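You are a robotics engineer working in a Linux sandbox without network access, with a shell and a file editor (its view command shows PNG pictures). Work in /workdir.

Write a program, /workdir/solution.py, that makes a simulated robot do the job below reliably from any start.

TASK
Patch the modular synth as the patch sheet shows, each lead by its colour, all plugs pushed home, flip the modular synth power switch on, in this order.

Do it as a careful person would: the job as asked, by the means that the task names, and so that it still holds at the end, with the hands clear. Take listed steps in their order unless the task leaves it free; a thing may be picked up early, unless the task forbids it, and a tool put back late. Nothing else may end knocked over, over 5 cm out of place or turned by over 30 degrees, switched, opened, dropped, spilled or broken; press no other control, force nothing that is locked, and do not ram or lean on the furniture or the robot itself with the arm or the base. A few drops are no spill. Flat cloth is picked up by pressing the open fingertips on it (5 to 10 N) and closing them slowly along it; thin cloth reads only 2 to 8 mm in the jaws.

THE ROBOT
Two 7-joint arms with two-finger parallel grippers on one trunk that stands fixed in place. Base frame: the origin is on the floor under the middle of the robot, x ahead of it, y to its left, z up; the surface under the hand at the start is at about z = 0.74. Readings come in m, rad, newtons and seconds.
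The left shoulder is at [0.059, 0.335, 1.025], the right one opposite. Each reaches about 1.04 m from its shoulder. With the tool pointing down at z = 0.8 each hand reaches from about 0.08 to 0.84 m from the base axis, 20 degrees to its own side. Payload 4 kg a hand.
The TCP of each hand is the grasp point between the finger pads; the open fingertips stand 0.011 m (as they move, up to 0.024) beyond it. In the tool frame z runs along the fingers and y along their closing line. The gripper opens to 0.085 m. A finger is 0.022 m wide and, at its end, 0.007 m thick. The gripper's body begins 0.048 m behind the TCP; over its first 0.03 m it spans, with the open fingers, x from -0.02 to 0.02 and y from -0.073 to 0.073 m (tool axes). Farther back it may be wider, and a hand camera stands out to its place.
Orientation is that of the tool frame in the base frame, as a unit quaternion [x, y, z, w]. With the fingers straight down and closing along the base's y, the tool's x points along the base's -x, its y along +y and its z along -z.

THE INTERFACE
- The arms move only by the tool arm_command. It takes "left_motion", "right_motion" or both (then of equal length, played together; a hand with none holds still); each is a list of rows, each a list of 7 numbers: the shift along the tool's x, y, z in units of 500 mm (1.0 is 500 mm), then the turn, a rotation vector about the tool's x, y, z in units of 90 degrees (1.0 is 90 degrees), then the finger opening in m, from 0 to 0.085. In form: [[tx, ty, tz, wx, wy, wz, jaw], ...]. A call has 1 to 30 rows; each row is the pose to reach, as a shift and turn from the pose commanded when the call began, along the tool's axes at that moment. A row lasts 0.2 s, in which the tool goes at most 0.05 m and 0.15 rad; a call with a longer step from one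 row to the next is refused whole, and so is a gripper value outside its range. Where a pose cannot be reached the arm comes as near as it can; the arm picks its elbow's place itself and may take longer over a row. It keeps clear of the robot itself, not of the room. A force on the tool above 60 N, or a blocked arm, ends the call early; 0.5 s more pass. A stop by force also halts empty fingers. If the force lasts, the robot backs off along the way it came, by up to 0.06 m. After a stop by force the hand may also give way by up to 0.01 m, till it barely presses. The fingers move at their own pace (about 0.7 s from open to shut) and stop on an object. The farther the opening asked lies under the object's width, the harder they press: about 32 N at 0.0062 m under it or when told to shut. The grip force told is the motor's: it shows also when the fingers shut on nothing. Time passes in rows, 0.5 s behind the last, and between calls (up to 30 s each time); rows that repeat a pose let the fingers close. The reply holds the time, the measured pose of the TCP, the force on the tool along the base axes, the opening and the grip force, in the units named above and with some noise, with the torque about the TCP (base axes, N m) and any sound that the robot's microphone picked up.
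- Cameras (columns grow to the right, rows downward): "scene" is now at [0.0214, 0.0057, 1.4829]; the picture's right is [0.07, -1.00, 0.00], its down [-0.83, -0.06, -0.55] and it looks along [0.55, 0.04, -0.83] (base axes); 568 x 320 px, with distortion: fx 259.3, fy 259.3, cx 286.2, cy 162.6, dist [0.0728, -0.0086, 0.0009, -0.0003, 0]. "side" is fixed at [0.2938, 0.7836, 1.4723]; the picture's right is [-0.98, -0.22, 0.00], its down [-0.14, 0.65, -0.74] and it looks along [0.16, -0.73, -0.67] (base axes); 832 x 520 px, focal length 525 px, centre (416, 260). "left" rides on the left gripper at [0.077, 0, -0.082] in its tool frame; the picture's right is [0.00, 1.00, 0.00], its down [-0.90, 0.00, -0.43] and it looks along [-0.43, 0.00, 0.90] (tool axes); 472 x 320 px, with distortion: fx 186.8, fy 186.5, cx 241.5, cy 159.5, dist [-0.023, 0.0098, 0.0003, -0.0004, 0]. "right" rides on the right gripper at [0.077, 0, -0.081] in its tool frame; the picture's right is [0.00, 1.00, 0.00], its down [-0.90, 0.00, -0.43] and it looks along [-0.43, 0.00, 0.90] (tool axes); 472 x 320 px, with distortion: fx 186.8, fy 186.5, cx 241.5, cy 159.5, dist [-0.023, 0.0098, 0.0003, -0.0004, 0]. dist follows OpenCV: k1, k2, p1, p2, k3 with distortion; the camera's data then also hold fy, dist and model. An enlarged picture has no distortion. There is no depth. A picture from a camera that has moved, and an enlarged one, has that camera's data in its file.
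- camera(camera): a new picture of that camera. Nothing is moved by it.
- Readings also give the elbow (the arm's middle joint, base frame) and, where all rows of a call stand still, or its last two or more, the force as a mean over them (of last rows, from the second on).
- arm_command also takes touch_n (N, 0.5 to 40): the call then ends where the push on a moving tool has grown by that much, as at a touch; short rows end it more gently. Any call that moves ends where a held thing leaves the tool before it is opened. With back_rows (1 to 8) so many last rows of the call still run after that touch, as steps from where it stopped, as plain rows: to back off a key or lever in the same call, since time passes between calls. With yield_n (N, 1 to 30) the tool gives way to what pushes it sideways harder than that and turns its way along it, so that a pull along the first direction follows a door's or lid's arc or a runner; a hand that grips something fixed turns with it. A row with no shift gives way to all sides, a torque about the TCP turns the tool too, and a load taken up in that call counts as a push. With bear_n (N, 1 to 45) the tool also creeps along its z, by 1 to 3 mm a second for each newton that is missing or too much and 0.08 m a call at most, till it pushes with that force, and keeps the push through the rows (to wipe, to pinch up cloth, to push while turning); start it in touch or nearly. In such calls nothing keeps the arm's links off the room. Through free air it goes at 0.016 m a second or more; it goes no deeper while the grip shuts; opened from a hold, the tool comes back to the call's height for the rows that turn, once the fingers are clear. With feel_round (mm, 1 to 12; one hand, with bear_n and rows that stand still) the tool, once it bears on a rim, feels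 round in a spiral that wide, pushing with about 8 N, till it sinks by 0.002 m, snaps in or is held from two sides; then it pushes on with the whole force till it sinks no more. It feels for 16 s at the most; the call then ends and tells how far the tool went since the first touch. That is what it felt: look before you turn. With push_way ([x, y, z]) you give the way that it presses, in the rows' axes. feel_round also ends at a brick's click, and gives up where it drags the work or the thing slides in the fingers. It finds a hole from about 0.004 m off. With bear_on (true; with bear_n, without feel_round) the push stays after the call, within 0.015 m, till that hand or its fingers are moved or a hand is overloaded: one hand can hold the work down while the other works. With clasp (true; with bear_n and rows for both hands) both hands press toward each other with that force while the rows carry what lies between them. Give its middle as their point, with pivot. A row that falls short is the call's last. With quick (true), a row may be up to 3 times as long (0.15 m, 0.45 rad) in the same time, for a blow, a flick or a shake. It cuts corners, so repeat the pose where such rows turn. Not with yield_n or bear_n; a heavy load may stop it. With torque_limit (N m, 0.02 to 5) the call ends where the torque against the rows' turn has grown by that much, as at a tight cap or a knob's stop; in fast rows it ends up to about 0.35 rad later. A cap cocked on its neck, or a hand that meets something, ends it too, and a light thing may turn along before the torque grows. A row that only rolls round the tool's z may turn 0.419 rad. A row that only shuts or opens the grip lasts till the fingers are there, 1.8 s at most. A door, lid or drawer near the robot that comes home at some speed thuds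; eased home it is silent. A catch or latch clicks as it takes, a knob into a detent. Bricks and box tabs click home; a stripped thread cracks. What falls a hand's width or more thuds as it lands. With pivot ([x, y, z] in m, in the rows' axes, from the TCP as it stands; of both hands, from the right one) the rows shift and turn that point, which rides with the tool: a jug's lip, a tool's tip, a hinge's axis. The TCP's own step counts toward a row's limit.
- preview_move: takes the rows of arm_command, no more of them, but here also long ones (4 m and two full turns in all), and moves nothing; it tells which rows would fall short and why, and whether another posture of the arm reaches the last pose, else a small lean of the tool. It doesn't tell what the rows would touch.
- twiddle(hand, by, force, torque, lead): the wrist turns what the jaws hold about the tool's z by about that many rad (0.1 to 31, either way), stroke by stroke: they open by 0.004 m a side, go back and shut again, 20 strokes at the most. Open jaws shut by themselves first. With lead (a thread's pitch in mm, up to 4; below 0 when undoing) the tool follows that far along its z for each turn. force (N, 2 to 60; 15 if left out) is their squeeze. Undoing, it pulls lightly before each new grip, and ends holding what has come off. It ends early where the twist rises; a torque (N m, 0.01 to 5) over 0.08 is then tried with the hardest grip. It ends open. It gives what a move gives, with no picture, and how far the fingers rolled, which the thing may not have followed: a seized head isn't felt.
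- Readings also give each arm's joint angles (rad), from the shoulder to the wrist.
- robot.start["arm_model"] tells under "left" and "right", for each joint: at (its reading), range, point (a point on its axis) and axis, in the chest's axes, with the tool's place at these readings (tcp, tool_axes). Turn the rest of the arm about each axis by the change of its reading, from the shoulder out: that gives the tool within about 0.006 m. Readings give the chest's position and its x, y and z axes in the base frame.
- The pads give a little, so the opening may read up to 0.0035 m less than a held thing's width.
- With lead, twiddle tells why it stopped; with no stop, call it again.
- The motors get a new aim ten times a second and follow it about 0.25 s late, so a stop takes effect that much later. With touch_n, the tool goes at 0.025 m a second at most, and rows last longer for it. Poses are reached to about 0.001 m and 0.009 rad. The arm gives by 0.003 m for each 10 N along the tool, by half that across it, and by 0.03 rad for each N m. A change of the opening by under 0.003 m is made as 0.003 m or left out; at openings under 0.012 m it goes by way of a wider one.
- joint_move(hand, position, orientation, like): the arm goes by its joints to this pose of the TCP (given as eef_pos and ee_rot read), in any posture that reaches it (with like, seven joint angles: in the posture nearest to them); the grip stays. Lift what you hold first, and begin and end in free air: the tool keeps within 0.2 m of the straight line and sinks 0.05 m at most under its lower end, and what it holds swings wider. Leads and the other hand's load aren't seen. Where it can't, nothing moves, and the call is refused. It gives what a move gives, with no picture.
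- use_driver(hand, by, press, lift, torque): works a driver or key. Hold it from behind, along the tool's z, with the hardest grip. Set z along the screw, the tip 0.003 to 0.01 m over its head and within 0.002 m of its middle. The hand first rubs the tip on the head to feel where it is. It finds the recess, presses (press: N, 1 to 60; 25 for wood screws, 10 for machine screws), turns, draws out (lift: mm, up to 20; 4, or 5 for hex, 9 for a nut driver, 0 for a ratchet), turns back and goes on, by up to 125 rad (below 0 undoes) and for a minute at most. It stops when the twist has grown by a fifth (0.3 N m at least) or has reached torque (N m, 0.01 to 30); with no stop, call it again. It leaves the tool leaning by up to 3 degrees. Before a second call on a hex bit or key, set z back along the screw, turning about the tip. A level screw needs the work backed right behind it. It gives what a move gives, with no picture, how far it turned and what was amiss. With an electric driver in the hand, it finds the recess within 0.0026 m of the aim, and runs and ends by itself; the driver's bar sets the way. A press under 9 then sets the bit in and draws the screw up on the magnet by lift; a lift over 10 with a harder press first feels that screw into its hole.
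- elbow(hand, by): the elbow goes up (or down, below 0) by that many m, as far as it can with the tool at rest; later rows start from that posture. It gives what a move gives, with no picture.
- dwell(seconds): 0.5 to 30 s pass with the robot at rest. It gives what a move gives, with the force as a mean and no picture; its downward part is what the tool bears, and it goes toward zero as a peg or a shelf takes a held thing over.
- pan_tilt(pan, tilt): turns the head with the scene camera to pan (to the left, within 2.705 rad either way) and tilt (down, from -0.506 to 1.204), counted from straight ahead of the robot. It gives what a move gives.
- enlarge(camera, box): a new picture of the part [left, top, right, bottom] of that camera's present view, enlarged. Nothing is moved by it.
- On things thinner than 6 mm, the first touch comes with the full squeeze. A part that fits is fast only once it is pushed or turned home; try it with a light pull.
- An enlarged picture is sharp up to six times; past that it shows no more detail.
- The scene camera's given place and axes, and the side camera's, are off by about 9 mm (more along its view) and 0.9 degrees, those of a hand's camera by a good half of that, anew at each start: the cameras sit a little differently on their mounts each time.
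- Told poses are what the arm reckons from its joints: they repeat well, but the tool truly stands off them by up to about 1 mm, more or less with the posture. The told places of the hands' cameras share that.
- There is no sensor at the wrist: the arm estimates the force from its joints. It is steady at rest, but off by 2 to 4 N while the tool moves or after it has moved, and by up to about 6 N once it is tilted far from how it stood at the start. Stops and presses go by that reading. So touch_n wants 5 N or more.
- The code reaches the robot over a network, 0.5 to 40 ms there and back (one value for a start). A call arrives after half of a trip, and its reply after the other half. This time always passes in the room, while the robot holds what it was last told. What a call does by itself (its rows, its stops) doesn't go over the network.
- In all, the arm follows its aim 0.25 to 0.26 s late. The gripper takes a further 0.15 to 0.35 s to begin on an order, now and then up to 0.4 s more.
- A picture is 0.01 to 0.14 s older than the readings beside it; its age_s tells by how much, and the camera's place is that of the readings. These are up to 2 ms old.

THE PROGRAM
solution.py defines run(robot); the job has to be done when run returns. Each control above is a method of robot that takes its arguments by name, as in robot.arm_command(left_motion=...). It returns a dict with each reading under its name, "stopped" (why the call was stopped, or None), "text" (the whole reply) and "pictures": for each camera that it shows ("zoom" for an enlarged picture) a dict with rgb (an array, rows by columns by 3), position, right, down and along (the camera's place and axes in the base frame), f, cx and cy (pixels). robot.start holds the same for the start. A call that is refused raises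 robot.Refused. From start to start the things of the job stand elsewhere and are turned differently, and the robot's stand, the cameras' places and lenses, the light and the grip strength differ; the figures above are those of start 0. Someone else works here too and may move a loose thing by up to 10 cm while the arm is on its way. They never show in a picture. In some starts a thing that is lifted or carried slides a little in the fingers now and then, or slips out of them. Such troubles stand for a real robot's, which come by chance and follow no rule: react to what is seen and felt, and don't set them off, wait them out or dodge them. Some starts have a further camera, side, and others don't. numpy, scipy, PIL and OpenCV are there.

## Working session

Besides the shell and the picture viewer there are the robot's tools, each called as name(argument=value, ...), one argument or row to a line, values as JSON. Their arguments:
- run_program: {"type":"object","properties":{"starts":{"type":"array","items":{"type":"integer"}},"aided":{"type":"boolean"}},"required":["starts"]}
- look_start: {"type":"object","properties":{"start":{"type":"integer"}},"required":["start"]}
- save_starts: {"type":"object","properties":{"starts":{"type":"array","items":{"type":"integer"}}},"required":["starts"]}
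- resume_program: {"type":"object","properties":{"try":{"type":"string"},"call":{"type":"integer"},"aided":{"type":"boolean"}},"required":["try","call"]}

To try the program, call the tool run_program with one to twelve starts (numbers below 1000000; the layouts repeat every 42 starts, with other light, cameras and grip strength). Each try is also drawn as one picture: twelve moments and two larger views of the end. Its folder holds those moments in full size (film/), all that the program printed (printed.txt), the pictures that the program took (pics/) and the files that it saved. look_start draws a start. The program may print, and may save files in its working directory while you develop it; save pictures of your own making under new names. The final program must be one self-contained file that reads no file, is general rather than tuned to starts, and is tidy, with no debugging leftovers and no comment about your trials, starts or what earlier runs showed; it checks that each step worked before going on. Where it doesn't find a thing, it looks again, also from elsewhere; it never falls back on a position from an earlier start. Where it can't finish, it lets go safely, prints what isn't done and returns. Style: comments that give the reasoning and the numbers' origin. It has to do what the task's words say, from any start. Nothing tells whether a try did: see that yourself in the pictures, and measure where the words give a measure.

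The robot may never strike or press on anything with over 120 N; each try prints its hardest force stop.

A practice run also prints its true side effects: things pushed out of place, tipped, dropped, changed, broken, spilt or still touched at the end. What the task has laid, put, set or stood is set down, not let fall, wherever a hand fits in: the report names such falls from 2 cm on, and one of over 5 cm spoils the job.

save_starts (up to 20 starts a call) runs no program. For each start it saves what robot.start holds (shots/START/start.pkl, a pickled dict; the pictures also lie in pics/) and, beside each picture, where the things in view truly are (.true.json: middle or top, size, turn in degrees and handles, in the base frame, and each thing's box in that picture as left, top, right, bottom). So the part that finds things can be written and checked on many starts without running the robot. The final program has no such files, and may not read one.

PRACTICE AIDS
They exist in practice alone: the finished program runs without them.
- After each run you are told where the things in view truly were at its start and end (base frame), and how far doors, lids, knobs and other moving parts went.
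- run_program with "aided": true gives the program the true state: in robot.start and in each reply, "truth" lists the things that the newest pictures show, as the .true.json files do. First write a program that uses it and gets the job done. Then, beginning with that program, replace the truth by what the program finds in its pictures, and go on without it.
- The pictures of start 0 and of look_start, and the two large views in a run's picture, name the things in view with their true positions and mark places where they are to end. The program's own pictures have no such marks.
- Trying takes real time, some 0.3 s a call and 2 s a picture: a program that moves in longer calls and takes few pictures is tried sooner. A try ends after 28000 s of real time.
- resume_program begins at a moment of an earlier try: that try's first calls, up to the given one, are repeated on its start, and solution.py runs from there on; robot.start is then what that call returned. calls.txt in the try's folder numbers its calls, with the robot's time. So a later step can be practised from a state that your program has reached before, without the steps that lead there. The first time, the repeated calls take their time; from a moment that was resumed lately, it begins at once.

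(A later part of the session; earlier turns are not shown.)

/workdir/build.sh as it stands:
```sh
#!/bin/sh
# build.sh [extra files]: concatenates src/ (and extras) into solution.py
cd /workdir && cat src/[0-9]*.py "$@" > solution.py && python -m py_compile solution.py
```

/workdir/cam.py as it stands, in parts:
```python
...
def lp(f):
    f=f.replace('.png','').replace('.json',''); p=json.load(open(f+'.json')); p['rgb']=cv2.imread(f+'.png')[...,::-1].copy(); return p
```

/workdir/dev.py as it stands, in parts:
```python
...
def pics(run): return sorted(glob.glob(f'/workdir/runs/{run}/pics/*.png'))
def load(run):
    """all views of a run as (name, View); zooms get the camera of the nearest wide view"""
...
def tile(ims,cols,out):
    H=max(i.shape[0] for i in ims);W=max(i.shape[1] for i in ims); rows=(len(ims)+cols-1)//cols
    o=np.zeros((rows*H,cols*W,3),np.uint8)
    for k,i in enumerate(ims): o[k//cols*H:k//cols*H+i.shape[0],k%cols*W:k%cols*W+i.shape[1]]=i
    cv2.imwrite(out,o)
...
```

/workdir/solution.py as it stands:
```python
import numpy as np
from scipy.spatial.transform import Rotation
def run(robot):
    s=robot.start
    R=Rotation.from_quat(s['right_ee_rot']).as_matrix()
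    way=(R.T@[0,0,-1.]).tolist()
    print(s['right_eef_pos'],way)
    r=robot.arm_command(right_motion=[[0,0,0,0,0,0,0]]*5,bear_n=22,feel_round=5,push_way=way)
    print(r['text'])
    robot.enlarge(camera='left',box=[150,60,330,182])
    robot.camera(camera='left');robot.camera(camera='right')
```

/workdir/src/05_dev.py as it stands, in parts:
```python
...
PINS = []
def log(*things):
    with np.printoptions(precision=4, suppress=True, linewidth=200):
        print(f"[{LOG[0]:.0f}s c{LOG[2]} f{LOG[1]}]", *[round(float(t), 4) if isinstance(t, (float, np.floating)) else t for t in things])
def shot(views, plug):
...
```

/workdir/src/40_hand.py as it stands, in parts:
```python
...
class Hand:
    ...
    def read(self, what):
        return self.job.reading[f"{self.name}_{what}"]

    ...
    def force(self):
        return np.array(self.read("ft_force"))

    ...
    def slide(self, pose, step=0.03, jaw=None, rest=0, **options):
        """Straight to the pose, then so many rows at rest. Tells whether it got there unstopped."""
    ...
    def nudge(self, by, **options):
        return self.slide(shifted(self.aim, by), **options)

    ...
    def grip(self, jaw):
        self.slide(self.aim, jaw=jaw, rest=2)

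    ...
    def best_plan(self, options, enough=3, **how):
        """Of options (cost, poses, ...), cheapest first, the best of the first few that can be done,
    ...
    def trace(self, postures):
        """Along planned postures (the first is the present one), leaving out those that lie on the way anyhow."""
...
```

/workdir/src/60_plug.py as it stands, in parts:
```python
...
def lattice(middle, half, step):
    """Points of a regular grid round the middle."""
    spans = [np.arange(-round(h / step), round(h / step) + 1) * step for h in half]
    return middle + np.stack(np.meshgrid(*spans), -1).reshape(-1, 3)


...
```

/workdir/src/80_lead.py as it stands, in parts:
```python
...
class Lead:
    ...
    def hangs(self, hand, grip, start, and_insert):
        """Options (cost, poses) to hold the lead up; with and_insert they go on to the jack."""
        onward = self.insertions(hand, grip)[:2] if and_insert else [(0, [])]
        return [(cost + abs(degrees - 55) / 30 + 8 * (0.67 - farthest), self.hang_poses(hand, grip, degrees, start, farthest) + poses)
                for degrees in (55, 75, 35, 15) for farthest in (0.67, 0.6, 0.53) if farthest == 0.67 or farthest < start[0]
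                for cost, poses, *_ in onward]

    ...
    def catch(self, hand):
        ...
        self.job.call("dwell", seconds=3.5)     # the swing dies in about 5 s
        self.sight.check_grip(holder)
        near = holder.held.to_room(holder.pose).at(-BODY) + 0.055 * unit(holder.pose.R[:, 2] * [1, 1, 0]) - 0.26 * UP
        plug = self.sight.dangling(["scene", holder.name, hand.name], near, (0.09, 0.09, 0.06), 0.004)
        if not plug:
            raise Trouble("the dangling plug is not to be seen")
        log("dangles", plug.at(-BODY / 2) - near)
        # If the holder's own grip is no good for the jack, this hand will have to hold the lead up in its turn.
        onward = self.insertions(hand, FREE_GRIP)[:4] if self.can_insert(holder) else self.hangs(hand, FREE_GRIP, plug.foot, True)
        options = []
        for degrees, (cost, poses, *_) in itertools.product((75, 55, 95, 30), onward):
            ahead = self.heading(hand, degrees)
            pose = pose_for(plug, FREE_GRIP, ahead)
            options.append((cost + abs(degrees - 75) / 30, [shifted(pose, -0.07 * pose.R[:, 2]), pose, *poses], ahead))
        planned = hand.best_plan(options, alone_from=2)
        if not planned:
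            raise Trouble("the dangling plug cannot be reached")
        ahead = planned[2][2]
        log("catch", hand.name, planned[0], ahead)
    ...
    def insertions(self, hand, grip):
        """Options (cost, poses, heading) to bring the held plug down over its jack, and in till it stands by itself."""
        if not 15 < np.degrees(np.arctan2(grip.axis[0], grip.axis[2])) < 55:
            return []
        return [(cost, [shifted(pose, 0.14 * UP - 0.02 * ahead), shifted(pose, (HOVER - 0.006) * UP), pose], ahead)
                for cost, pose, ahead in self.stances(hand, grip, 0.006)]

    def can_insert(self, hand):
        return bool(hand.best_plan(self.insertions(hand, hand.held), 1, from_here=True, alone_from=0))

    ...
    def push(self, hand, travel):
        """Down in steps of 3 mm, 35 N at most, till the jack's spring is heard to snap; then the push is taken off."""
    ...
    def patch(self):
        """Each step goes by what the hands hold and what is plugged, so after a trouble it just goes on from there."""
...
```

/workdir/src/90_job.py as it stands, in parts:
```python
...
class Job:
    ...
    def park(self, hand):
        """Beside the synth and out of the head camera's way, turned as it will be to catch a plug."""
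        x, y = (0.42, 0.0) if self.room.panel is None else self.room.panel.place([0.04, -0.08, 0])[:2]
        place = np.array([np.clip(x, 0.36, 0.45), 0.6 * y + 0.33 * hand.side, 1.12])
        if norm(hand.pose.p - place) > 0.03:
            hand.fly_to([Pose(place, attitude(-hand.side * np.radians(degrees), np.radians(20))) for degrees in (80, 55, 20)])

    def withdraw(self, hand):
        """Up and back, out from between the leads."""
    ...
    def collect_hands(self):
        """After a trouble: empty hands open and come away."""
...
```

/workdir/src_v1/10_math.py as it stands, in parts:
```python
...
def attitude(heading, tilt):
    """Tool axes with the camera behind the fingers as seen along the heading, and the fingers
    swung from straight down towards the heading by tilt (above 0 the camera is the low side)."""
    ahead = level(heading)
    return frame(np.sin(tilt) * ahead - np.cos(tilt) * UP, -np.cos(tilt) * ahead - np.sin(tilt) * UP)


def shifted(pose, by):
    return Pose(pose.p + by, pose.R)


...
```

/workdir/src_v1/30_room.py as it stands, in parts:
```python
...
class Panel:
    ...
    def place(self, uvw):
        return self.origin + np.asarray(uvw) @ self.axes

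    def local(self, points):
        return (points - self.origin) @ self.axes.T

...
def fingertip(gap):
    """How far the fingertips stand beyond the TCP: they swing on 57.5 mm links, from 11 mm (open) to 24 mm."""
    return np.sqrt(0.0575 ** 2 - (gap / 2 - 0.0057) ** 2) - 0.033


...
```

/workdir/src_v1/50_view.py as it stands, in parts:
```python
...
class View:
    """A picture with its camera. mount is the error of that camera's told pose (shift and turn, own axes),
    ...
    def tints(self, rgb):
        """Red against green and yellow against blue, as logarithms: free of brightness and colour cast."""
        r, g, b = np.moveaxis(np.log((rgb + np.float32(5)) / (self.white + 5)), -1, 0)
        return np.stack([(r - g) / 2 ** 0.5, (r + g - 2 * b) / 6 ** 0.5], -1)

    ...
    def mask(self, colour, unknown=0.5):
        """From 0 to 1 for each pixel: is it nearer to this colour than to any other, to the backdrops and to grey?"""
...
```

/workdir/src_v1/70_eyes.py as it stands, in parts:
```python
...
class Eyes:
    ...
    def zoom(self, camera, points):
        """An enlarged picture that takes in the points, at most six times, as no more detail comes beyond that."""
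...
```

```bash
    def prepare(self):
        for hand in self.hands.values():
            hand.grip(JAW_NARROW)
            self.park(hand)
        self.survey.find_synth()
        if not self.survey.calibrate():
            raise Trouble("the cameras could not be calibrated")
        self.patch = self.survey.read_patch()

    def work(self):
        if not restore(self):  #DEV
          self.prepare()
        patch = self.patch
        for colour in patching_order(patch)[:N_LEADS]:
            if all(jack in self.room.plugged for jack in patch[colour]):
                continue
            log("=====", colour)
            self.survey.follow_synth()
            Lead(self, colour, patch[colour]).patch()


def run(robot):
    robot = Counted(robot)  #DEV
    job = Job(robot)
    try:
        job.work()
    except Trouble as trouble:
        print("not done:", trouble)
    job.eyes.look("scene")  #DEV
    job.eyes.zoom("scene", job.room.panel.place(lattice(np.zeros(3), (0.25, 0.15, 0.1), 0.05)))  #DEV
E
cat > t13.py <<'E'
from fake import *
import io,contextlib,dev
PATCH=dict(green=[(1,0),(3,0)],blue=[(1,1),(2,0)],purple=[(3,1),(4,0)],red=[(2,2),(4,1)],pink=[(4,2),(5,0)],orange=[(3,2),(5,1)],yellow=[(0,2),(1,2)])
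def layout(n):
    F=Fake(n); j=Job(F); v=j.eyes.lenses['scene']; P=j.room.panel=find_panel(v); j.room.sheet=find_sheet(v,j.room); j.plugs={}
    T={}
    for f in glob.glob(f'shots/{n}/pics/*.true.json'):
        for t in json.load(open(f))['things']:
            if t['name'].endswith(' plug'): T.setdefault(t['name'].split()[0],set()).add(tuple(t['centre']))
    for c in PATCH:
        pts=np.array(sorted(T.get(c,[])))
        if len(pts)!=2: pts=P.place({'pink':[[-.38,.19,0],[-.03,.16,0]],'orange':[[.02,.17,0],[.37,.15,0]],'purple':[[-.38,.15,0],[-.03,.19,0]],'yellow':[[-.44,-.15,0],[-.1,-.15,0]],'green':[[-.42,-.11,0],[-.08,-.12,0]]}.get(c,[[0,-.13,0],[.35,-.13,0]]))
        pts[:,2]=j.room.table+PLUG_RADIUS; a=unit(pts[0]-pts[1]); j.plugs[c]=[Plug(pts[0]+.008*a,a),Plug(pts[1]-.008*a,-a)]
    return F,j
Sight.find_loose=lambda s:s.job.plugs[s.colour]
Sight.look_again=lambda s,h,p:p
Sight.dangling=lambda s,cameras,near,half,step:Plug(near-.015*UP,-UP)
Sight.settled=lambda s,c,p:p
Sight.check_grip=lambda s,h:None
class L(Lead):
    def insert(s,hand):
        hand.nudge(-.026*UP); s.room.plugged[s.jacks[hand]]=s.colour; s.let_go(hand)
Eyes.zoom=lambda *a:None
dev.checkpoint=lambda *a:None
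for n in map(int,sys.argv[2:]):
    F,j=layout(n); t0=time.time(); out=io.StringIO(); res=[]
    with contextlib.redirect_stdout(out):
        for h in j.hands.values(): j.park(h)
        for c in patching_order(PATCH):
            print('=====',c)
            try: L(j,c,PATCH[c]).patch()
            except Trouble as e:
                res.append(f'{c}: {e}')
                for h in j.hands.values():
                    h.held=None; j.room.plugged.update({k:c for k in PATCH[c]})
                    F.set(h.name,np.array(F.start[h.name+'_joint angles'])); j.reading=F.r; h.aim=h.pose
    txt=out.getvalue()
    if sys.argv[1]=='v': print('\n'.join(l[:170] for l in txt.split('\n') if not any(k in l for k in('gap','touch','dangles'))))
    print(n,j.room.panel.origin[:2].round(2),'sim',round(F.t),'calls',F.n,'cpu',round(time.time()-t0),'short',txt.count('short'),'swap',txt.count('let dangle'),'nowatch',txt.count('] None'),'tr',{l.split('TROUBLE')[1] for l in txt.split('\n') if 'TROUBLE' in l} or '',res or '',flush=True)
E
sed -i "s/'text':'snap'/'text':''/" fake.py
export OMP_NUM_THREADS=1; python t13.py v 0 2>&1 | tail -50
```

```text
===== green
[21s c0 f0] pick left 3.0103 Plug(foot=array([0.4292, 0.3799, 0.7456]), axis=array([ 0.1438,  0.9896, -0.    ])) [0.6428 0.     0.766 ] 8
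[41s c0 f0] catch right 0.8855 [0.2164 0.9763 0.    ]
[57s c0 f0] bring left 0.0 [ 0.5373 -0.8434  0.    ] [ 0.042 -0.135  0.09 ]
[59s c0 f0] second right [0.4617 0.887  0.    ] [-0.042 -0.105  0.09 ]
===== blue
[71s c0 f0] pick right 5.1452 Plug(foot=array([ 0.3524, -0.39  ,  0.7456]), axis=array([ 0.0547, -0.9985, -0.    ])) [0.6428 0.     0.766 ] 8
[100s c0 f0] catch left 1.8022 [ 0.3007 -0.9537  0.    ]
[116s c0 f0] bring right 1.3333 [0.999  0.0436 0.    ] [-0.1   -0.105  0.09 ]
[118s c0 f0] second left [ 0.5373 -0.8434  0.    ] [ 0.042 -0.135  0.09 ]
===== purple
[139s c0 f0] pick left 3.9338 Plug(foot=array([0.6393, 0.3628, 0.7456]), axis=array([-0.2121,  0.9773,  0.    ])) [0.6428 0.     0.766 ] 8
[163s c0 f0] catch right 0.7026 [0.2164 0.9763 0.    ]
[179s c0 f0] bring right 0.0 [0.4617 0.887  0.    ] [ 0.016 -0.135  0.09 ]
[181s c0 f0] second left [ 0.887  -0.4617  0.    ] [ 0.158 -0.105  0.09 ]
===== red
[192s c0 f0] pick right 6.6934 Plug(foot=array([ 0.3883, -0.397 ,  0.7456]), axis=array([ 0.0317, -0.9995, -0.    ])) [1. 0. 0.] 5
[218s c0 f0] catch left 2.5314 [ 0.3007 -0.9537  0.    ]
[232s c0 f0] let dangle right 0.1
[234s c0 f0] catch right 1.5986 [0.2164 0.9763 0.    ]
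[251s c0 f0] bring right 0.7657 [0.4617 0.887  0.    ] [ 0.016 -0.135  0.09 ]
[254s c0 f0] second left [ 0.7373 -0.6756  0.    ] [ 0.1   -0.135  0.09 ]
===== pink
[264s c0 f0] pick left 4.1058 Plug(foot=array([0.6817, 0.346 , 0.7456]), axis=array([0.0419, 0.9991, 0.    ])) [0.6428 0.     0.766 ] 8
[295s c0 f0] catch right 0.5894 [0.2164 0.9763 0.    ]
[308s c0 f0] bring right 0.0 [0.4617 0.887  0.    ] [ 0.074 -0.135  0.09 ]
[311s c0 f0] second left [ 0.887  -0.4617  0.    ] [ 0.216 -0.135  0.09 ]
===== orange
[321s c0 f0] pick right 3.9671 Plug(foot=array([ 0.679 , -0.0544,  0.7456]), axis=array([0.0134, 0.9999, 0.    ])) [0.6428 0.     0.766 ] 8
[352s c0 f0] catch left 2.8091 [ 0.3007 -0.9537  0.    ]
[366s c0 f0] bring right 0.539 [0.4617 0.887  0.    ] [ 0.074 -0.105  0.09 ]
[368s c0 f0] second left [0.999  0.0436 0.    ] [ 0.158 -0.135  0.09 ]
===== yellow
[383s c0 f0] pick left 4.6409 Plug(foot=array([0.3543, 0.418 , 0.7456]), axis=array([ 0.0374,  0.9993, -0.    ])) [0.6428 0.     0.766 ] 8
[411s c0 f0] catch right 3.9631 [0.2164 0.9763 0.    ]
[440s c0 f0] bring left 0.0 [ 0.5373 -0.8434  0.    ] [-0.016 -0.135  0.09 ]
[442s c0 f0] second right [0.999  0.0436 0.    ] [-0.158 -0.135  0.09 ]

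0 [ 0.51 -0.05] sim 463 calls 312 cpu 24 short 0 swap 1 nowatch 0 tr  
```

```bash
cd /workdir
export OMP_NUM_THREADS=1 OPENBLAS_NUM_THREADS=1; timeout 570 python t13.py q $(seq 1 20) > v/p1.txt 2>&1 & timeout 570 python t13.py q $(seq 21 41) > v/p2.txt 2>&1; wait; cat v/p1.txt v/p2.txt | cut -c1-260
```

```text
1 [0.53 0.19] sim 438 calls 294 cpu 26 short 0 swap 0 nowatch 0 tr  
2 [ 0.44 -0.06] sim 436 calls 295 cpu 27 short 0 swap 0 nowatch 1 tr  
3 [ 0.52 -0.03] sim 449 calls 295 cpu 26 short 0 swap 0 nowatch 0 tr  
4 [0.47 0.12] sim 438 calls 295 cpu 29 short 0 swap 0 nowatch 0 tr  
5 [0.58 0.13] sim 453 calls 297 cpu 24 short 0 swap 0 nowatch 0 tr  
6 [0.53 0.  ] sim 462 calls 298 cpu 23 short 0 swap 0 nowatch 0 tr  
7 [0.51 0.04] sim 436 calls 293 cpu 25 short 0 swap 0 nowatch 0 tr  
8 [ 0.5  -0.04] sim 467 calls 316 cpu 23 short 0 swap 1 nowatch 0 tr  
9 [0.51 0.18] sim 432 calls 301 cpu 26 short 0 swap 1 nowatch 0 tr  
10 [0.47 0.06] sim 444 calls 299 cpu 28 short 0 swap 0 nowatch 0 tr  
11 [0.47 0.01] sim 473 calls 335 cpu 24 short 0 swap 3 nowatch 0 tr  
12 [0.52 0.03] sim 448 calls 308 cpu 23 short 0 swap 1 nowatch 0 tr  
13 [0.43 0.06] sim 475 calls 331 cpu 31 short 0 swap 2 nowatch 1 tr  
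14 [0.51 0.13] sim 441 calls 304 cpu 27 short 0 swap 1 nowatch 0 tr  
15 [0.56 0.13] sim 439 calls 289 cpu 25 short 0 swap 0 nowatch 0 tr  
16 [0.47 0.  ] sim 511 calls 350 cpu 33 short 0 swap 4 nowatch 0 tr {' the dangling plug cannot be reached'} ['orange: the dangling plug cannot be reached']
17 [0.5  0.01] sim 441 calls 300 cpu 24 short 0 swap 0 nowatch 0 tr  
18 [0.56 0.14] sim 466 calls 320 cpu 26 short 0 swap 2 nowatch 0 tr  
19 [ 0.39 -0.06] sim 456 calls 319 cpu 37 short 0 swap 2 nowatch 1 tr {' the dangling plug cannot be reached'} ['red: the dangling plug cannot be reached']
20 [ 0.61 -0.06] sim 438 calls 284 cpu 18 short 0 swap 1 nowatch 0 tr {' no hand can get at the lead'} ['purple: no hand can get at the lead', 'pink: no hand can get at the lead']
21 [0.5  0.13] sim 462 calls 306 cpu 27 short 0 swap 0 nowatch 0 tr  
22 [ 0.46 -0.  ] sim 457 calls 304 cpu 30 short 0 swap 0 nowatch 0 tr  
23 [0.53 0.05] sim 458 calls 305 cpu 25 short 0 swap 1 nowatch 0 tr  
24 [0.5  0.03] sim 448 calls 301 cpu 31 short 0 swap 0 nowatch 0 tr  
25 [0.52 0.05] sim 447 calls 300 cpu 25 short 0 swap 0 nowatch 0 tr  
26 [ 0.58 -0.02] sim 455 calls 292 cpu 22 short 0 swap 0 nowatch 0 tr  
27 [ 0.51 -0.01] sim 452 calls 310 cpu 24 short 0 swap 1 nowatch 0 tr  
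28 [0.42 0.09] sim 455 calls 326 cpu 27 short 0 swap 2 nowatch 0 tr  
29 [0.56 0.08] sim 467 calls 299 cpu 23 short 0 swap 1 nowatch 0 tr {' no hand can get at the lead'} ['purple: no hand can get at the lead']
30 [0.57 0.02] sim 442 calls 299 cpu 23 short 0 swap 1 nowatch 0 tr  
31 [0.42 0.  ] sim 496 calls 334 cpu 31 short 1 swap 2 nowatch 1 tr  
32 [0.56 0.09] sim 451 calls 292 cpu 23 short 0 swap 0 nowatch 0 tr  
33 [0.45 0.13] sim 453 calls 319 cpu 27 short 0 swap 2 nowatch 0 tr  
34 [0.47 0.1 ] sim 445 calls 302 cpu 28 short 0 swap 1 nowatch 0 tr  
35 [0.45 0.13] sim 446 calls 321 cpu 25 short 0 swap 2 nowatch 0 tr  
36 [0.41 0.1 ] sim 439 calls 312 cpu 30 short 0 swap 1 nowatch 0 tr  
37 [0.51 0.01] sim 438 calls 292 cpu 26 short 0 swap 0 nowatch 0 tr  
38 [0.47 0.11] sim 450 calls 295 cpu 25 short 0 swap 0 nowatch 0 tr  
39 [0.49 0.11] sim 442 calls 296 cpu 25 short 0 swap 0 nowatch 0 tr  
40 [0.51 0.07] sim 439 calls 295 cpu 25 short 0 swap 0 nowatch 0 tr  
41 [ 0.53 -0.  ] sim 445 calls 298 cpu 23 short 0 swap 0 nowatch 0 tr  
```

```bash
cd /workdir && python - <<'E'
p='src/90_job.py'; s=open(p).read()
s=s.replace('''    def work(self):''','''    def switch_on(self):
        """Press the rocker's raised far end with the edge of the shut fingertips."""
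        hand, panel = self.hands["right"], self.room.panel
        spot, options = panel.place([ROCKER[0], ROCKER[1] + 0.01, 0.03]), []
        for degrees, tilt in itertools.product((90, 70, 110, 50, 30, 0), (20, 30, 10)):
            axes = attitude(panel.yaw + np.radians(degrees), np.radians(tilt))
            pose = Pose(spot - axes @ [PAD - 0.001, 0, fingertip(0)], axes)
            options.append((abs(degrees - 90) / 20 + abs(tilt - 20) / 20, [shifted(pose, 0.15 * UP - 0.03 * axes[:, 2] * [1, 1, 0]), pose]))
        self.park(hand.other)
        planned = hand.best_plan(options)
        hand.fly(planned[1][0])
        hand.grip(0)
        hand.trace(planned[1])
        around = panel.place(lattice(np.array([ROCKER[0], -0.01, 0]), (0.04, 0.06, 0), 0.02))
        self.eyes.zoom("right", around)
        self.eyes.zoom("scene", around)
        for _ in range(14):
            hand.nudge(-0.002 * UP, step=0.001, rest=2)
            log("rocker", panel.local(hand.pose.p + hand.pose.R @ [PAD - 0.001, 0, fingertip(0)]) * 1e3, hand.force)
            if hand.force[2] > 15 or "heard" in self.reading["text"]:
                break
        hand.slide(planned[2][1][1])
        self.eyes.zoom("right", around)
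        self.withdraw(hand)
        self.park(hand)
        self.eyes.zoom("scene", around)

    def work(self):''')
s=s.replace('''patch[colour]).patch()
''','''patch[colour]).patch()
        self.switch_on()
''')
open(p,'w').write(s)
p='src/80_lead.py'; s=open(p).read()
s=s.replace('''        onward = self.insertions(hand, FREE_GRIP)[:4] if self.can_insert(holder) else self.hangs(hand, FREE_GRIP, plug.foot, True)
        options = []
        for degrees, (cost, poses, *_) in itertools.product((75, 55, 95, 30), onward):''','''        onward = self.insertions(hand, FREE_GRIP)[:4] if self.can_insert(holder) else self.hangs(hand, FREE_GRIP, plug.foot, True)
        options = []
        for degrees, (cost, poses, *_) in itertools.product((75, 55, 95, 30), onward + [(10, [])]):''')
open(p,'w').write(s)
E
./build.sh
```

```text
(no output)
```

run_program(
  starts=[0,8,14],
)

```text
start 0: the program ran to its end; ended at 929 s after 813 calls; force stops 0; side effects: none; picture: runs/020_start0/film.png
truly, at the start (base frame, m): yellow patch lead middle [0.348, 0.236, 0.743]; yellow plug middle [0.354, 0.41, 0.746], turned -7.0 degrees; yellow plug middle [0.341, 0.063, 0.746], turned -7.0 degrees; blue patch lead middle [0.343, -0.208, 0.743]; blue plug middle [0.333, -0.035, 0.746], turned -1.0 degrees; blue plug middle [0.352, -0.382, 0.746], turned -1.0 degrees; green patch lead middle [0.404, 0.2, 0.743]; green plug middle [0.428, 0.372, 0.746], turned -13.0 degrees; green plug middle [0.378, 0.028, 0.746], turned -12.0 degrees; red patch lead middle [0.383, -0.216, 0.743]; red plug middle [0.377, -0.042, 0.746], turned -2.0 degrees; red plug middle [0.388, -0.389, 0.746], turned -2.0 degrees; purple patch lead middle [0.678, 0.185, 0.743];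 purple plug middle [0.641, 0.355, 0.746], turned 4.0 degrees; purple plug middle [0.715, 0.014, 0.746], turned 8.0 degrees; orange patch lead middle [0.674, -0.24, 0.743]
truly, at the end (base frame, m): yellow patch lead middle [0.348, 0.236, 0.743]; yellow plug middle [0.354, 0.41, 0.746], turned -7.0 degrees; yellow plug middle [0.341, 0.063, 0.746], turned -7.0 degrees; blue patch lead middle [0.507, 0.027, 0.878]; blue plug middle [0.475, 0.01, 0.81], turned 34.0 degrees; blue plug middle [0.511, -0.047, 0.812], turned -170.0 degrees; green patch lead middle [0.564, -0.044, 0.85]; green plug middle [0.51, 0.011, 0.81], turned -53.0 degrees; green plug middle [0.512, -0.105, 0.811], turned -90.0 degrees; red patch lead middle [0.477, -0.101, 0.9]; red plug middle [0.441, -0.048, 0.81], turned -88.0 degrees; red plug middle [0.478, -0.164, 0.81], turned -49.0 degrees; purple patch lead middle [0.515, -0.141, 0.904]; purple plug middle [0.477, -0.106, 0.811], turned -29.0 degrees; purple plug middle [0.513, -0.163, 0.81], turned -73.0 degrees; orange patch lead middle [0.674, -0.24, 0.743]
 0.6825, -0.0583,  0.7447])), (np.float64(1.2), array([ 0.6676, -0.4212,  0.7447]))]
[811s c704 f89] pick right 4.2216 Plug(foot=array([ 0.6825, -0.0583,  0.7447]), axis=array([ 0.0473,  0.9989, -0.0001])) [0.6428 0.     0.766 ] 8
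[828s c710 f89] lying []
[828s c710 f89] TROUBLE the plug is not where it was
[834s c721 f89] loose [(np.float64(0.92), array([ 0.6826, -0.0581,  0.7447])), (np.float64(1.18), array([ 0.6678, -0.4215,  0.7447]))]
[834s c721 f89] pick right 3.525 Plug(foot=array([ 0.6826, -0.0581,  0.7447]), axis=array([ 0.048 ,  0.9988, -0.0001])) [0.6428 0.     0.766 ] 8
[841s c726 f89] lying []
[841s c726 f89] TROUBLE the plug is not where it was
[846s c737 f89] loose [(np.float64(0.92), array([ 0.6825, -0.0581,  0.7447])), (np.float64(1.18), array([ 0.6679, -0.4214,  0.7447]))]
[846s c737 f89] pick right 4.0593 Plug(foot=array([ 0.6825, -0.0581,  0.7447]), axis=array([ 0.0482,  0.9988, -0.0001])) [0.6428 0.     0.766 ] 8
[854s c742 f89] lying []
[854s c742 f89] TROUBLE the plug is not where it was
[860s c753 f89] loose [(np.float64(0.94), array([ 0.6825, -0.0582,  0.7447])), (np.float64(1.19), array([ 0.6678, -0.4213,  0.7447]))]
[860s c753 f89] pick right 5.8531 Plug(foot=array([ 0.6825, -0.0582,  0.7447]), axis=array([ 0.0422,  0.9991, -0.0002])) [0.6428 0.     0.766 ] 8
[868s c758 f89] lying []
[868s c758 f89] TROUBLE the plug is not where it was
[874s c769 f89] loose [(np.float64(0.92), array([ 0.6825, -0.0582,  0.7447])), (np.float64(1.19), array([ 0.6677, -0.4215,  0.7447]))]
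[874s c769 f89] pick right 4.1196 Plug(foot=array([ 0.6825, -0.0582,  0.7447]), axis=array([ 0.0495,  0.9988, -0.0001])) [0.6428 0.     0.766 ] 8
[882s c774 f89] lying []
[882s c774 f89] TROUBLE the plug is not where it was
[888s c785 f89] loose [(np.float64(0.92), array([ 0.6826, -0.0581,  0.7447])), (np.float64(1.19), array([ 0.6678, -0.4214,  0.7447]))]
[888s c785 f89] pick right 4.9657 Plug(foot=array([ 0.6678, -0.4214,  0.7447]), axis=array([-0.0277, -0.9996,  0.0007])) [0.6428 0.     0.766 ] 8
[906s c793 f89] lying []
[906s c793 f89] TROUBLE the plug is not where it was
[912s c804 f89] loose [(np.float64(0.94), array([ 0.6824, -0.0583,  0.7447])), (np.float64(1.2), array([ 0.6678, -0.4213,  0.7447]))]
[912s c804 f89] pick right 6.0863 Plug(foot=array([ 0.6824, -0.0583,  0.7447]), axis=array([ 0.0448,  0.999 , -0.0001])) [0.6428 0.     0.766 ] 8
[929s c811 f89] lying []
[929s c811 f89] TROUBLE the plug is not where it was
not done: the plug is not where it was

start 8: the program ran to its end; ended at 758 s after 660 calls; force stops 0; side effects: ms pink b is still touched; picture: runs/020_start8/film.png
truly, at the start (base frame, m): yellow patch lead middle [0.335, 0.236, 0.743]; yellow plug middle [0.344, 0.409, 0.746], turned -8.0 degrees; yellow plug middle [0.326, 0.062, 0.746], turned -8.0 degrees; blue patch lead middle [0.331, -0.187, 0.743]; blue plug middle [0.329, -0.013, 0.746], turned -4.0 degrees; blue plug middle [0.333, -0.361, 0.746], turned -3.0 degrees; green patch lead middle [0.377, 0.213, 0.743]; green plug middle [0.391, 0.386, 0.746], turned -9.0 degrees; green plug middle [0.363, 0.039, 0.746], turned -8.0 degrees; red patch lead middle [0.389, -0.222, 0.743]; red plug middle [0.381, -0.048, 0.746], turned -1.0 degrees;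 red plug middle [0.398, -0.396, 0.746], turned -1.0 degrees; purple patch lead middle [0.631, 0.24, 0.743]; purple plug middle [0.625, 0.414, 0.746], turned -1.0 degrees; purple plug middle [0.639, 0.066, 0.746], turned -2.0 degrees; orange patch lead middle [0.687, -0.224, 0.743]
truly, at the end (base frame, m): yellow patch lead middle [0.335, 0.236, 0.743]; yellow plug middle [0.344, 0.409, 0.746], turned -8.0 degrees; yellow plug middle [0.326, 0.062, 0.746], turned -8.0 degrees; blue patch lead middle [0.556, 0.007, 0.847]; blue plug middle [0.493, 0.028, 0.811], turned -104.0 degrees; blue plug middle [0.524, -0.033, 0.811], turned 176.0 degrees; green patch lead middle [0.569, -0.032, 0.834]; green plug middle [0.528, 0.026, 0.81], turned -61.0 degrees; green plug middle [0.521, -0.09, 0.811], turned -89.0 degrees; red patch lead middle [0.492, -0.06, 0.865]; red plug middle [0.454, -0.028, 0.812], turned -92.0 degrees; red plug middle [0.483, -0.146, 0.811], turned -59.0 degrees; purple patch lead middle [0.518, -0.094, 0.855]; purple plug middle [0.486, -0.088, 0.811], turned -33.0 degrees; purple plug middle [0.518, -0.148, 0.81], turned -74.0 degrees; orange patch lead middle [0.664, -0.23, 0.743]
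atch right 11.462 [-0.027   0.9996  0.    ]
[689s c594 f69] in_air 0.6985 [ 0.4605 -0.1304  0.9953] [-0.284  -0.2092 -0.9357] [18, 19] ['scene', 'right'] 1.0198
[691s c597 f70] in_air 0.702 [ 0.4604 -0.1305  0.9952] [-0.2884 -0.2097 -0.9343] [18, 19] ['scene', 'right'] 1.0247
[695s c600 f71] gap 0.0117 29.0
[695s c602 f71] in_hand left 0.6136 [10.768  -0.3863 45.1313] 67.9374 -0.0109 [14, 6] ['left', 'scene'] 1.1487 0.0111
[705s c609 f72] let dangle left 0.1
[715s c616 f72] in_hand right 0.292 [ 7.8757  0.1075 42.4801] 46.8152 0.0124 [26, 9] ['right', 'scene'] 0.5231 0.0117
[715s c619 f73] in_air none 3 [(np.float64(0.36563655759156166), Plug(foot=array([ 0.5219, -0.1901,  1.0054]), axis=array([ 0.0004, -0.6216, -0.7833])))]
[715s c619 f73] TROUBLE the dangling plug is not to be seen
[726s c626 f73] in_hand right 0.2838 [-0.7297  1.486  46.045 ] 36.7897 0.021 [12, 8] ['right', 'scene'] 5.8619 0.0117
[726s c629 f74] in_air none 3 [(np.float64(0.3766633276517193), Plug(foot=array([ 0.5429, -0.171 ,  1.0084]), axis=array([-0.3024, -0.3042, -0.9033])))]
[726s c629 f74] TROUBLE the dangling plug is not to be seen
[735s c635 f74] in_hand right 0.2656 [17.9182  0.4439 48.5407] 45.7139 -0.0069 [6, 10] ['scene'] 1.4516 0.0117
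[735s c638 f75] in_air 0.7039 [ 0.4287 -0.1648  1.019 ] [ 0.1634  0.1973 -0.9666] [4, 14, 23] ['right'] 1.719
[735s c638 f76] dangles [-0.0559  0.0047  0.0639]
[735s c638 f76] catch left 3.0493 [ 0.5232 -0.8522  0.    ]
[741s c642 f76] in_air none 2 [(np.float64(0.3864506051177159), Plug(foot=array([ 0.4444, -0.1705,  1.0498]), axis=array([ 0.4142,  0.0194, -0.91  ])))]
[744s c645 f76] in_air none 2 [(np.float64(0.38929743377181386), Plug(foot=array([ 0.4444, -0.1705,  1.0498]), axis=array([ 0.4142,  0.0194, -0.91  ])))]
[747s c648 f76] in_air none 2 [(np.float64(0.39317924127293125), Plug(foot=array([ 0.4444, -0.1705,  1.0498]), axis=array([ 0.4142,  0.0194, -0.91  ])))]
[750s c651 f76] in_air none 2 [(np.float64(0.3792724229550609), Plug(foot=array([ 0.4444, -0.1705,  1.0498]), axis=array([ 0.4142,  0.0194, -0.91  ])))]
[752s c654 f76] in_air none 2 [(np.float64(0.38300114053611956), Plug(foot=array([ 0.4444, -0.1705,  1.0498]), axis=array([ 0.4142,  0.0194, -0.91  ])))]
[755s c657 f76] in_air none 2 [(np.float64(0.3938158660040547), Plug(foot=array([ 0.4444, -0.1705,  1.0498]), axis=array([ 0.4142,  0.0194, -0.91  ])))]
[758s c658 f76] TROUBLE the dangling plug is not to be seen at rest
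not done: the dangling plug is not to be seen at rest

start 14: the program ran to its end; ended at 849 s after 771 calls; force stops 0; side effects: none; picture: runs/020_start14/film.png
truly, at the start (base frame, m): yellow patch lead middle [0.34, 0.282, 0.743]; yellow plug middle [0.347, 0.456, 0.746], turned -7.0 degrees; yellow plug middle [0.333, 0.108, 0.746], turned -7.0 degrees; blue patch lead middle [0.394, -0.254, 0.743]; blue plug middle [0.343, -0.09, 0.746], turned 5.0 degrees; blue plug middle [0.441, -0.419, 0.746], turned 4.0 degrees; green patch lead middle [0.387, 0.182, 0.743]; green plug middle [0.438, 0.349, 0.747], turned 76.0 degrees; green plug middle [0.335, 0.016, 0.746], turned -19.0 degrees; red patch lead middle [0.373, -0.155, 0.744]; red plug middle [0.378, 0.018, 0.746], turned -4.0 degrees; red plug middle [0.361, -0.328, 0.746], turned -55.0 degrees; purple patch lead middle [0.627, 0.273, 0.743]; purple plug middle [0.625, 0.447, 0.746], turned -3.0 degrees; purple plug middle [0.631, 0.099, 0.746], turned -3.0 degrees; orange patch lead middle [0.583, -0.159, 0.743]
truly, at the end (base frame, m): yellow patch lead middle [0.335, 0.282, 0.743]; yellow plug middle [0.346, 0.454, 0.746], turned -6.0 degrees; yellow plug middle [0.333, 0.108, 0.746], turned -2.0 degrees; blue patch lead middle [0.542, 0.18, 0.879]; blue plug middle [0.481, 0.2, 0.811], turned -96.0 degrees; blue plug middle [0.514, 0.141, 0.812], turned -167.0 degrees; green patch lead middle [0.552, 0.145, 0.878]; green plug middle [0.516, 0.2, 0.81], turned -98.0 degrees; green plug middle [0.513, 0.083, 0.81], turned -59.0 degrees; red patch lead middle [0.476, 0.099, 0.901]; red plug middle [0.444, 0.143, 0.811], turned -93.0 degrees; red plug middle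 [0.477, 0.026, 0.811], turned -119.0 degrees; purple patch lead middle [0.489, 0.02, 0.869]; purple plug middle [0.478, 0.084, 0.811], turned -60.0 degrees; purple plug middle [0.512, 0.025, 0.81], turned -75.0 degrees; orange patch lead middle [0.583, -0.159, 0.743]
ay([ 0.5422, -0.3343,  0.7468]), axis=array([-0.2485, -0.9686,  0.0003])) [0.6428 0.     0.766 ] 8
[696s c621 f80] lying []
[696s c621 f80] TROUBLE the plug is not where it was
[704s c633 f80] loose [(np.float64(1.19), array([ 0.5422, -0.3342,  0.7468]))]
[712s c642 f80] loose [(np.float64(1.2), array([ 0.5422, -0.3344,  0.7468]))]
[712s c642 f80] pick right 3.4525 Plug(foot=array([ 0.5422, -0.3344,  0.7468]), axis=array([-0.2496, -0.9684,  0.0003])) [0.6428 0.     0.766 ] 8
[722s c646 f80] lying []
[722s c646 f80] TROUBLE the plug is not where it was
[730s c658 f80] loose [(np.float64(1.2), array([ 0.5423, -0.3343,  0.7468]))]
[738s c667 f80] loose [(np.float64(1.2), array([ 0.5422, -0.3342,  0.7468]))]
[738s c667 f80] pick right 3.5017 Plug(foot=array([ 0.5422, -0.3342,  0.7468]), axis=array([-0.2507, -0.9681,  0.0002])) [0.6428 0.     0.766 ] 8
[748s c671 f80] lying []
[748s c671 f80] TROUBLE the plug is not where it was
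[756s c683 f80] loose [(np.float64(1.19), array([ 0.5422, -0.3345,  0.7468]))]
[764s c692 f80] loose [(np.float64(1.2), array([ 0.5422, -0.3345,  0.7468]))]
[764s c692 f80] pick right 3.9844 Plug(foot=array([ 0.5422, -0.3345,  0.7468]), axis=array([-0.2473, -0.969 ,  0.0003])) [0.6428 0.     0.766 ] 8
[774s c696 f80] lying []
[774s c696 f80] TROUBLE the plug is not where it was
[781s c707 f80] loose [(np.float64(1.19), array([ 0.5422, -0.3344,  0.7468]))]
[788s c716 f80] loose [(np.float64(1.2), array([ 0.5422, -0.3346,  0.7468]))]
[788s c716 f80] pick right 4.8186 Plug(foot=array([ 0.5422, -0.3346,  0.7468]), axis=array([-0.2483, -0.9687, -0.0001])) [0.6428 0.     0.766 ] 8
[798s c720 f80] lying []
[798s c720 f80] TROUBLE the plug is not where it was
[805s c731 f80] loose [(np.float64(1.19), array([ 0.5423, -0.3345,  0.7468]))]
[813s c740 f80] loose [(np.float64(1.2), array([ 0.5423, -0.3344,  0.7468]))]
[813s c740 f80] pick right 4.8939 Plug(foot=array([ 0.5423, -0.3344,  0.7468]), axis=array([-0.2491, -0.9685,  0.0003])) [0.6428 0.     0.766 ] 8
[823s c744 f80] lying []
[823s c744 f80] TROUBLE the plug is not where it was
[831s c756 f80] loose [(np.float64(1.2), array([ 0.5422, -0.3345,  0.7468]))]
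[839s c765 f80] loose [(np.float64(1.2), array([ 0.5421, -0.3345,  0.7468]))]
[839s c765 f80] pick right 4.3072 Plug(foot=array([ 0.5421, -0.3345,  0.7468]), axis=array([-0.2459, -0.9693,  0.0003])) [0.6428 0.     0.766 ] 8
[849s c769 f80] lying []
[849s c769 f80] TROUBLE the plug is not where it was
not done: the plug is not where it was
```

```bash
cd /workdir
cat > sm.py <<'E'
import sys,re,os
# sm.py RUN [pattern] : condensed log
run=sys.argv[1]; f=f'runs/{run}/log.txt'
L=open(f if os.path.exists(f) else f'runs/{run}/printed.txt').read().split('\n')
out='';push=[]
for l in L:
    w=l.split()
    if len(w)<4: continue
    k=w[3]; nums=[float(x) for x in re.findall(r'-?\d+\.?\d*(?:e-?\d+)?',l.split(']',1)[-1])]
    if k=='=====': out+=f'\n{w[4]:6} {w[0][1:]} {w[1]}:'
    elif k=='pick': out+=f' pick{w[4][0].upper()}{round(__import__("math").degrees(__import__("math").acos(nums[-2])))}'
    elif k=='catch': out+=' catch'
    elif k=='let': out+=' SWAP'
    elif k in('bring','second'): out+=f' |{w[4][0].upper()}'; push=[]
    elif k=='align': out+=f' a{(nums[0]**2+nums[1]**2)**.5:.1f}'
    elif k=='height': out+=(f' F{max(push):.0f}/{len(push)}' if push else '')+f' h{nums[2]:.1f}'; push=[]
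    elif k=='push': push.append(nums[3])
    elif k=='felt': out+=' FELT'
    elif k=='shoulder': out+=' SHOULDER'
    elif k=='HEARD': out+='*' if 'snap' in l else ' HEARD'+l.split('HEARD')[1]
    elif k=='TROUBLE': out+=f' !{w[1]}{w[2]}'+l.split('TROUBLE')[1][:32]
    elif k.isupper(): out+=' '+l.split(']',1)[1][:60]
print(run+out)
E
for s in 0 8 14; do python sm.py 020_start$s | cut -c1-260; done
```

```text
020_start0
green  75s c38: pickL40 catch |L a1.3 h8.7* F14/5 h-0.3 |R a1.0 h9.5* F10/4 h-0.2
blue   175s c131: pickR90 catch SWAP catch |R a10.7 a0.8 h9.8* F12/5 h-0.9 |L !c237f28] the right arm was stopped (stop HEARD : pop catch |R a0.7 h9.5* F10/4 h-0.7 |L a2.3 a0.7 h8.8* F11/5 h-1.4
purple 406s c330: pickL40 catch |R a1.8 h12.4* FELT h-0.3 h-1.9 |L a4.0 a0.3 h11.8 FELT h3.5* F18/6 h-1.3
red    515s c435: pickR90 !c465f57] the dangling plug is not to be  catch SWAP catch |R a2.0 h9.0* F9/5 h-1.4 |L a3.0 a1.4 h10.1* F20/6 h-0.8
pink   666s c569: pickL40 catch |R a1.2 h11.0* F13/6 h-0.4 |L a2.7 a2.2 h9.8 F30/10 h3.5 SHOULDER
orange 800s c687: pickR40 !c710f89] the plug is not where it was pickR40 !c726f89] the plug is not where it was pickR40 !c742f89] the plug is not where it was pickR40 !c758f89] the plug is not where it was pickR40 !c774f89] the plug is not where it was pickR40
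020_start8
green  74s c38: pickL40 catch |L a1.0 h8.8* F13/5 h-0.3 |R a1.6 h9.3* F16/5 h-0.4
blue   175s c132: pickR40 catch |R a1.1 a0.0 h10.2* F24/7 h-1.3 |L a1.2 h9.6* F17/5 h-0.7
purple 292s c234: pickL40 catch |R a0.7 h9.9* F21/6 h-3.6 |L a2.7 a1.2 h9.1* F21/7 h-1.4
red    401s c341: pickR90 catch SWAP catch |R a2.0 h9.0* F11/4 h-1.2 |L a1.5 a0.2 h8.9* F10/4 h0.4
pink   537s c465: pickR90 catch SWAP catch !c545f65] the dangling plug is not to be  catch !c576f67] the dangling plug is not to be  !c578f67] the lead cannot be held up !c580f67] the lead cannot be held up catch SWAP !c619f73] the dangling plug is not to be  
020_start14
green  83s c42: pickR90 catch SWAP catch |L a1.2 h9.4* F15/5 h-0.5 |R a2.7 a0.5 h11.3 FELT h4.2* F22/6 h-0.8
blue   210s c166: pickR40 catch |R a3.5 a0.5 h9.3* F12/5 h-0.7 |L a0.5 h8.6* F15/5 h-1.3
purple 318s c266: pickL40 catch |R a1.2 h12.8 FELT h4.5* F19/5 h-1.1 |L a2.2 h12.2 FELT h3.6* F26/6 h-2.0
red    436s c375: pickR40 catch |R a1.1 h9.8* F24/7 h-0.5 |L a3.4 a5.0 a1.3 h8.5* F11/4 h-1.2
pink   550s c479: pickL40 catch |R a3.0 a0.9 h12.6* FELT h-0.3 h-0.8 |L a3.6 a0.1 h9.9* F32/9 h-0.7
orange 673s c598: pickR40 !c621f80] the plug is not where it was pickR40 !c646f80] the plug is not where it was pickR40 !c671f80] the plug is not where it was pickR40 !c696f80] the plug is not where it was pickR40 !c720f80] the plug is not where it was pickR40
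```

View /workdir/runs/020_start0/film.png

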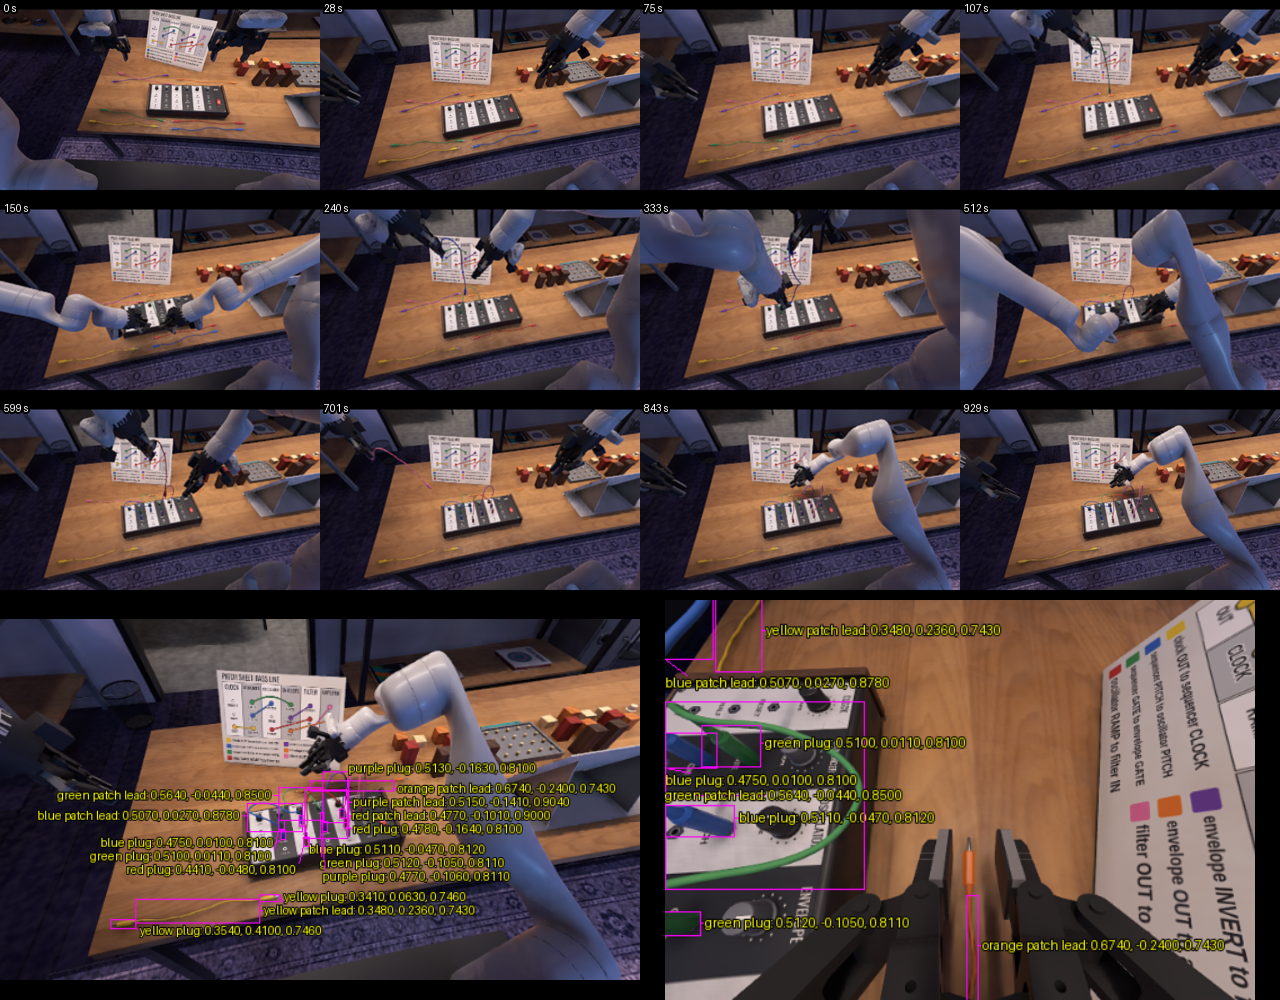

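```bash
cd /workdir && sed -i 's/^def log(\*things):/def log(*things):\n  with open("log.txt", "a") as f:/; s/for t in things\])$/for t in things], file=f)/' src/05_dev.py && sed -n 5,12p src/05_dev.py && cat >> dev.py <<'E'
def state(run,call=9999):
    f=[f for f in sorted(glob.glob(f'/workdir/runs/{run}/state*.pkl')) if int(os.path.basename(f)[5:9])<=call][-1]
    return pickle.load(open(f,'rb'))
def calls_of(run):
    """call number -> picture file, for camera/enlarge calls"""
    C=[l.split() for l in open(f'/workdir/runs/{run}/calls.txt') if l.split() and l.split()[0].isdigit()]
    C=[int(c[0]) for c in C if c[3] in('camera','enlarge')]
    F=[f for f in pics(run) if not os.path.basename(f).startswith('000_')]
    F.sort(key=lambda f:int(os.path.basename(f).split('_')[0]))
    return dict(zip(C,F)) if len(C)==len(F) else print('mismatch',len(C),len(F))
def vat(run,call,cam):
    st=state(run,call); return View(lp(calls_of(run)[call]),cam,st['mounts'][cam],st['whites'][cam])
def withmask(v,c): return np.hstack([v.rgb[...,::-1],cv2.cvtColor((v.mask(c)*255).astype(np.uint8),cv2.COLOR_GRAY2BGR)])
E
sed -i 's/^def log(\*things):$/def log(*things):/' src/05_dev.py; echo 'log=lambda *a: (lambda o: None)(print(f"[{LOG[0]:.0f}s c0 f0]",*[round(float(t),4) if isinstance(t,(float,np.floating)) else t for t in a]))' >> dev.py
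ls runs/020_start0/pics | grep png | tail -5; grep -c -E "camera|enlarge" runs/020_start0/calls.txt; ls runs/020_start0/pics | grep -c png; cat runs/020_start0/pics/$(ls runs/020_start0/pics | grep json | tail -1) | head -c 600; head -5 runs/020_start0/calls.txt
```

```text
PINS = []
def log(*things):
  with open("log.txt", "a") as f:
    with np.printoptions(precision=4, suppress=True, linewidth=200):
        print(f"[{LOG[0]:.0f}s c{LOG[2]} f{LOG[1]}]", *[round(float(t), 4) if isinstance(t, (float, np.floating)) else t for t in things], file=f)
def shot(views, plug):
    LOG[1] += 1
    ims = []
858_zoom.png
859_zoom.png
866_zoom.png
867_scene.png
868_zoom.png
340
344
{"position": [0.027, -0.0155, 1.491], "right": [-0.1841, -0.9829, 0.0], "down": [-0.7611, 0.1426, -0.6328], "along": [0.6219, -0.1165, -0.7743], "f": 583.6, "cx": 317.5, "cy": 102.3, "age_s": 0.05}1 2.0 s arm_command
2 5.5 s joint_move
3 9.1 s joint_move
4 12.7 s joint_move
5 14.6 s arm_command
```

```bash
cd /workdir && cat > t17.py <<'E'
from dev import *
a=vat('020_start0',710,'right'); b=vat('020_start14',621,'right')
ims=[withmask(a,'orange'),withmask(b,'orange')]
for c,cam in((617,'scene'),(618,'right'),(641,'scene'),(642,'left')):
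    v=vat('020_start8',c,cam); ims.append(cv2.resize(withmask(v,'pink'),(944,320)))
tile([cv2.resize(i,None,fx=.85,fy=.85) for i in ims],2,'v/a.png')
for v in(a,b):
    t=v.tints(cv2.GaussianBlur(v.rgb.astype(np.float32),(0,0),1.5)); m=(t[...,1]>.55)
    print(v.white,np.percentile(t[m],[10,50,90],axis=0).T,np.median(v.rgb[m],0),'wood',np.median(t[:60].reshape(-1,2),0))
E
python t17.py
```

```text
[181. 165. 168.] [[0.3383 0.4138 0.4535]
 [0.5901 0.7441 0.9562]] [166.  80.  37.] wood [0.2064 0.4393]
[155. 169. 181.] [[0.3361 0.3965 0.4391]
 [0.5654 0.6593 0.8928]] [121.  69.  32.] wood [0.1955 0.4417]
```

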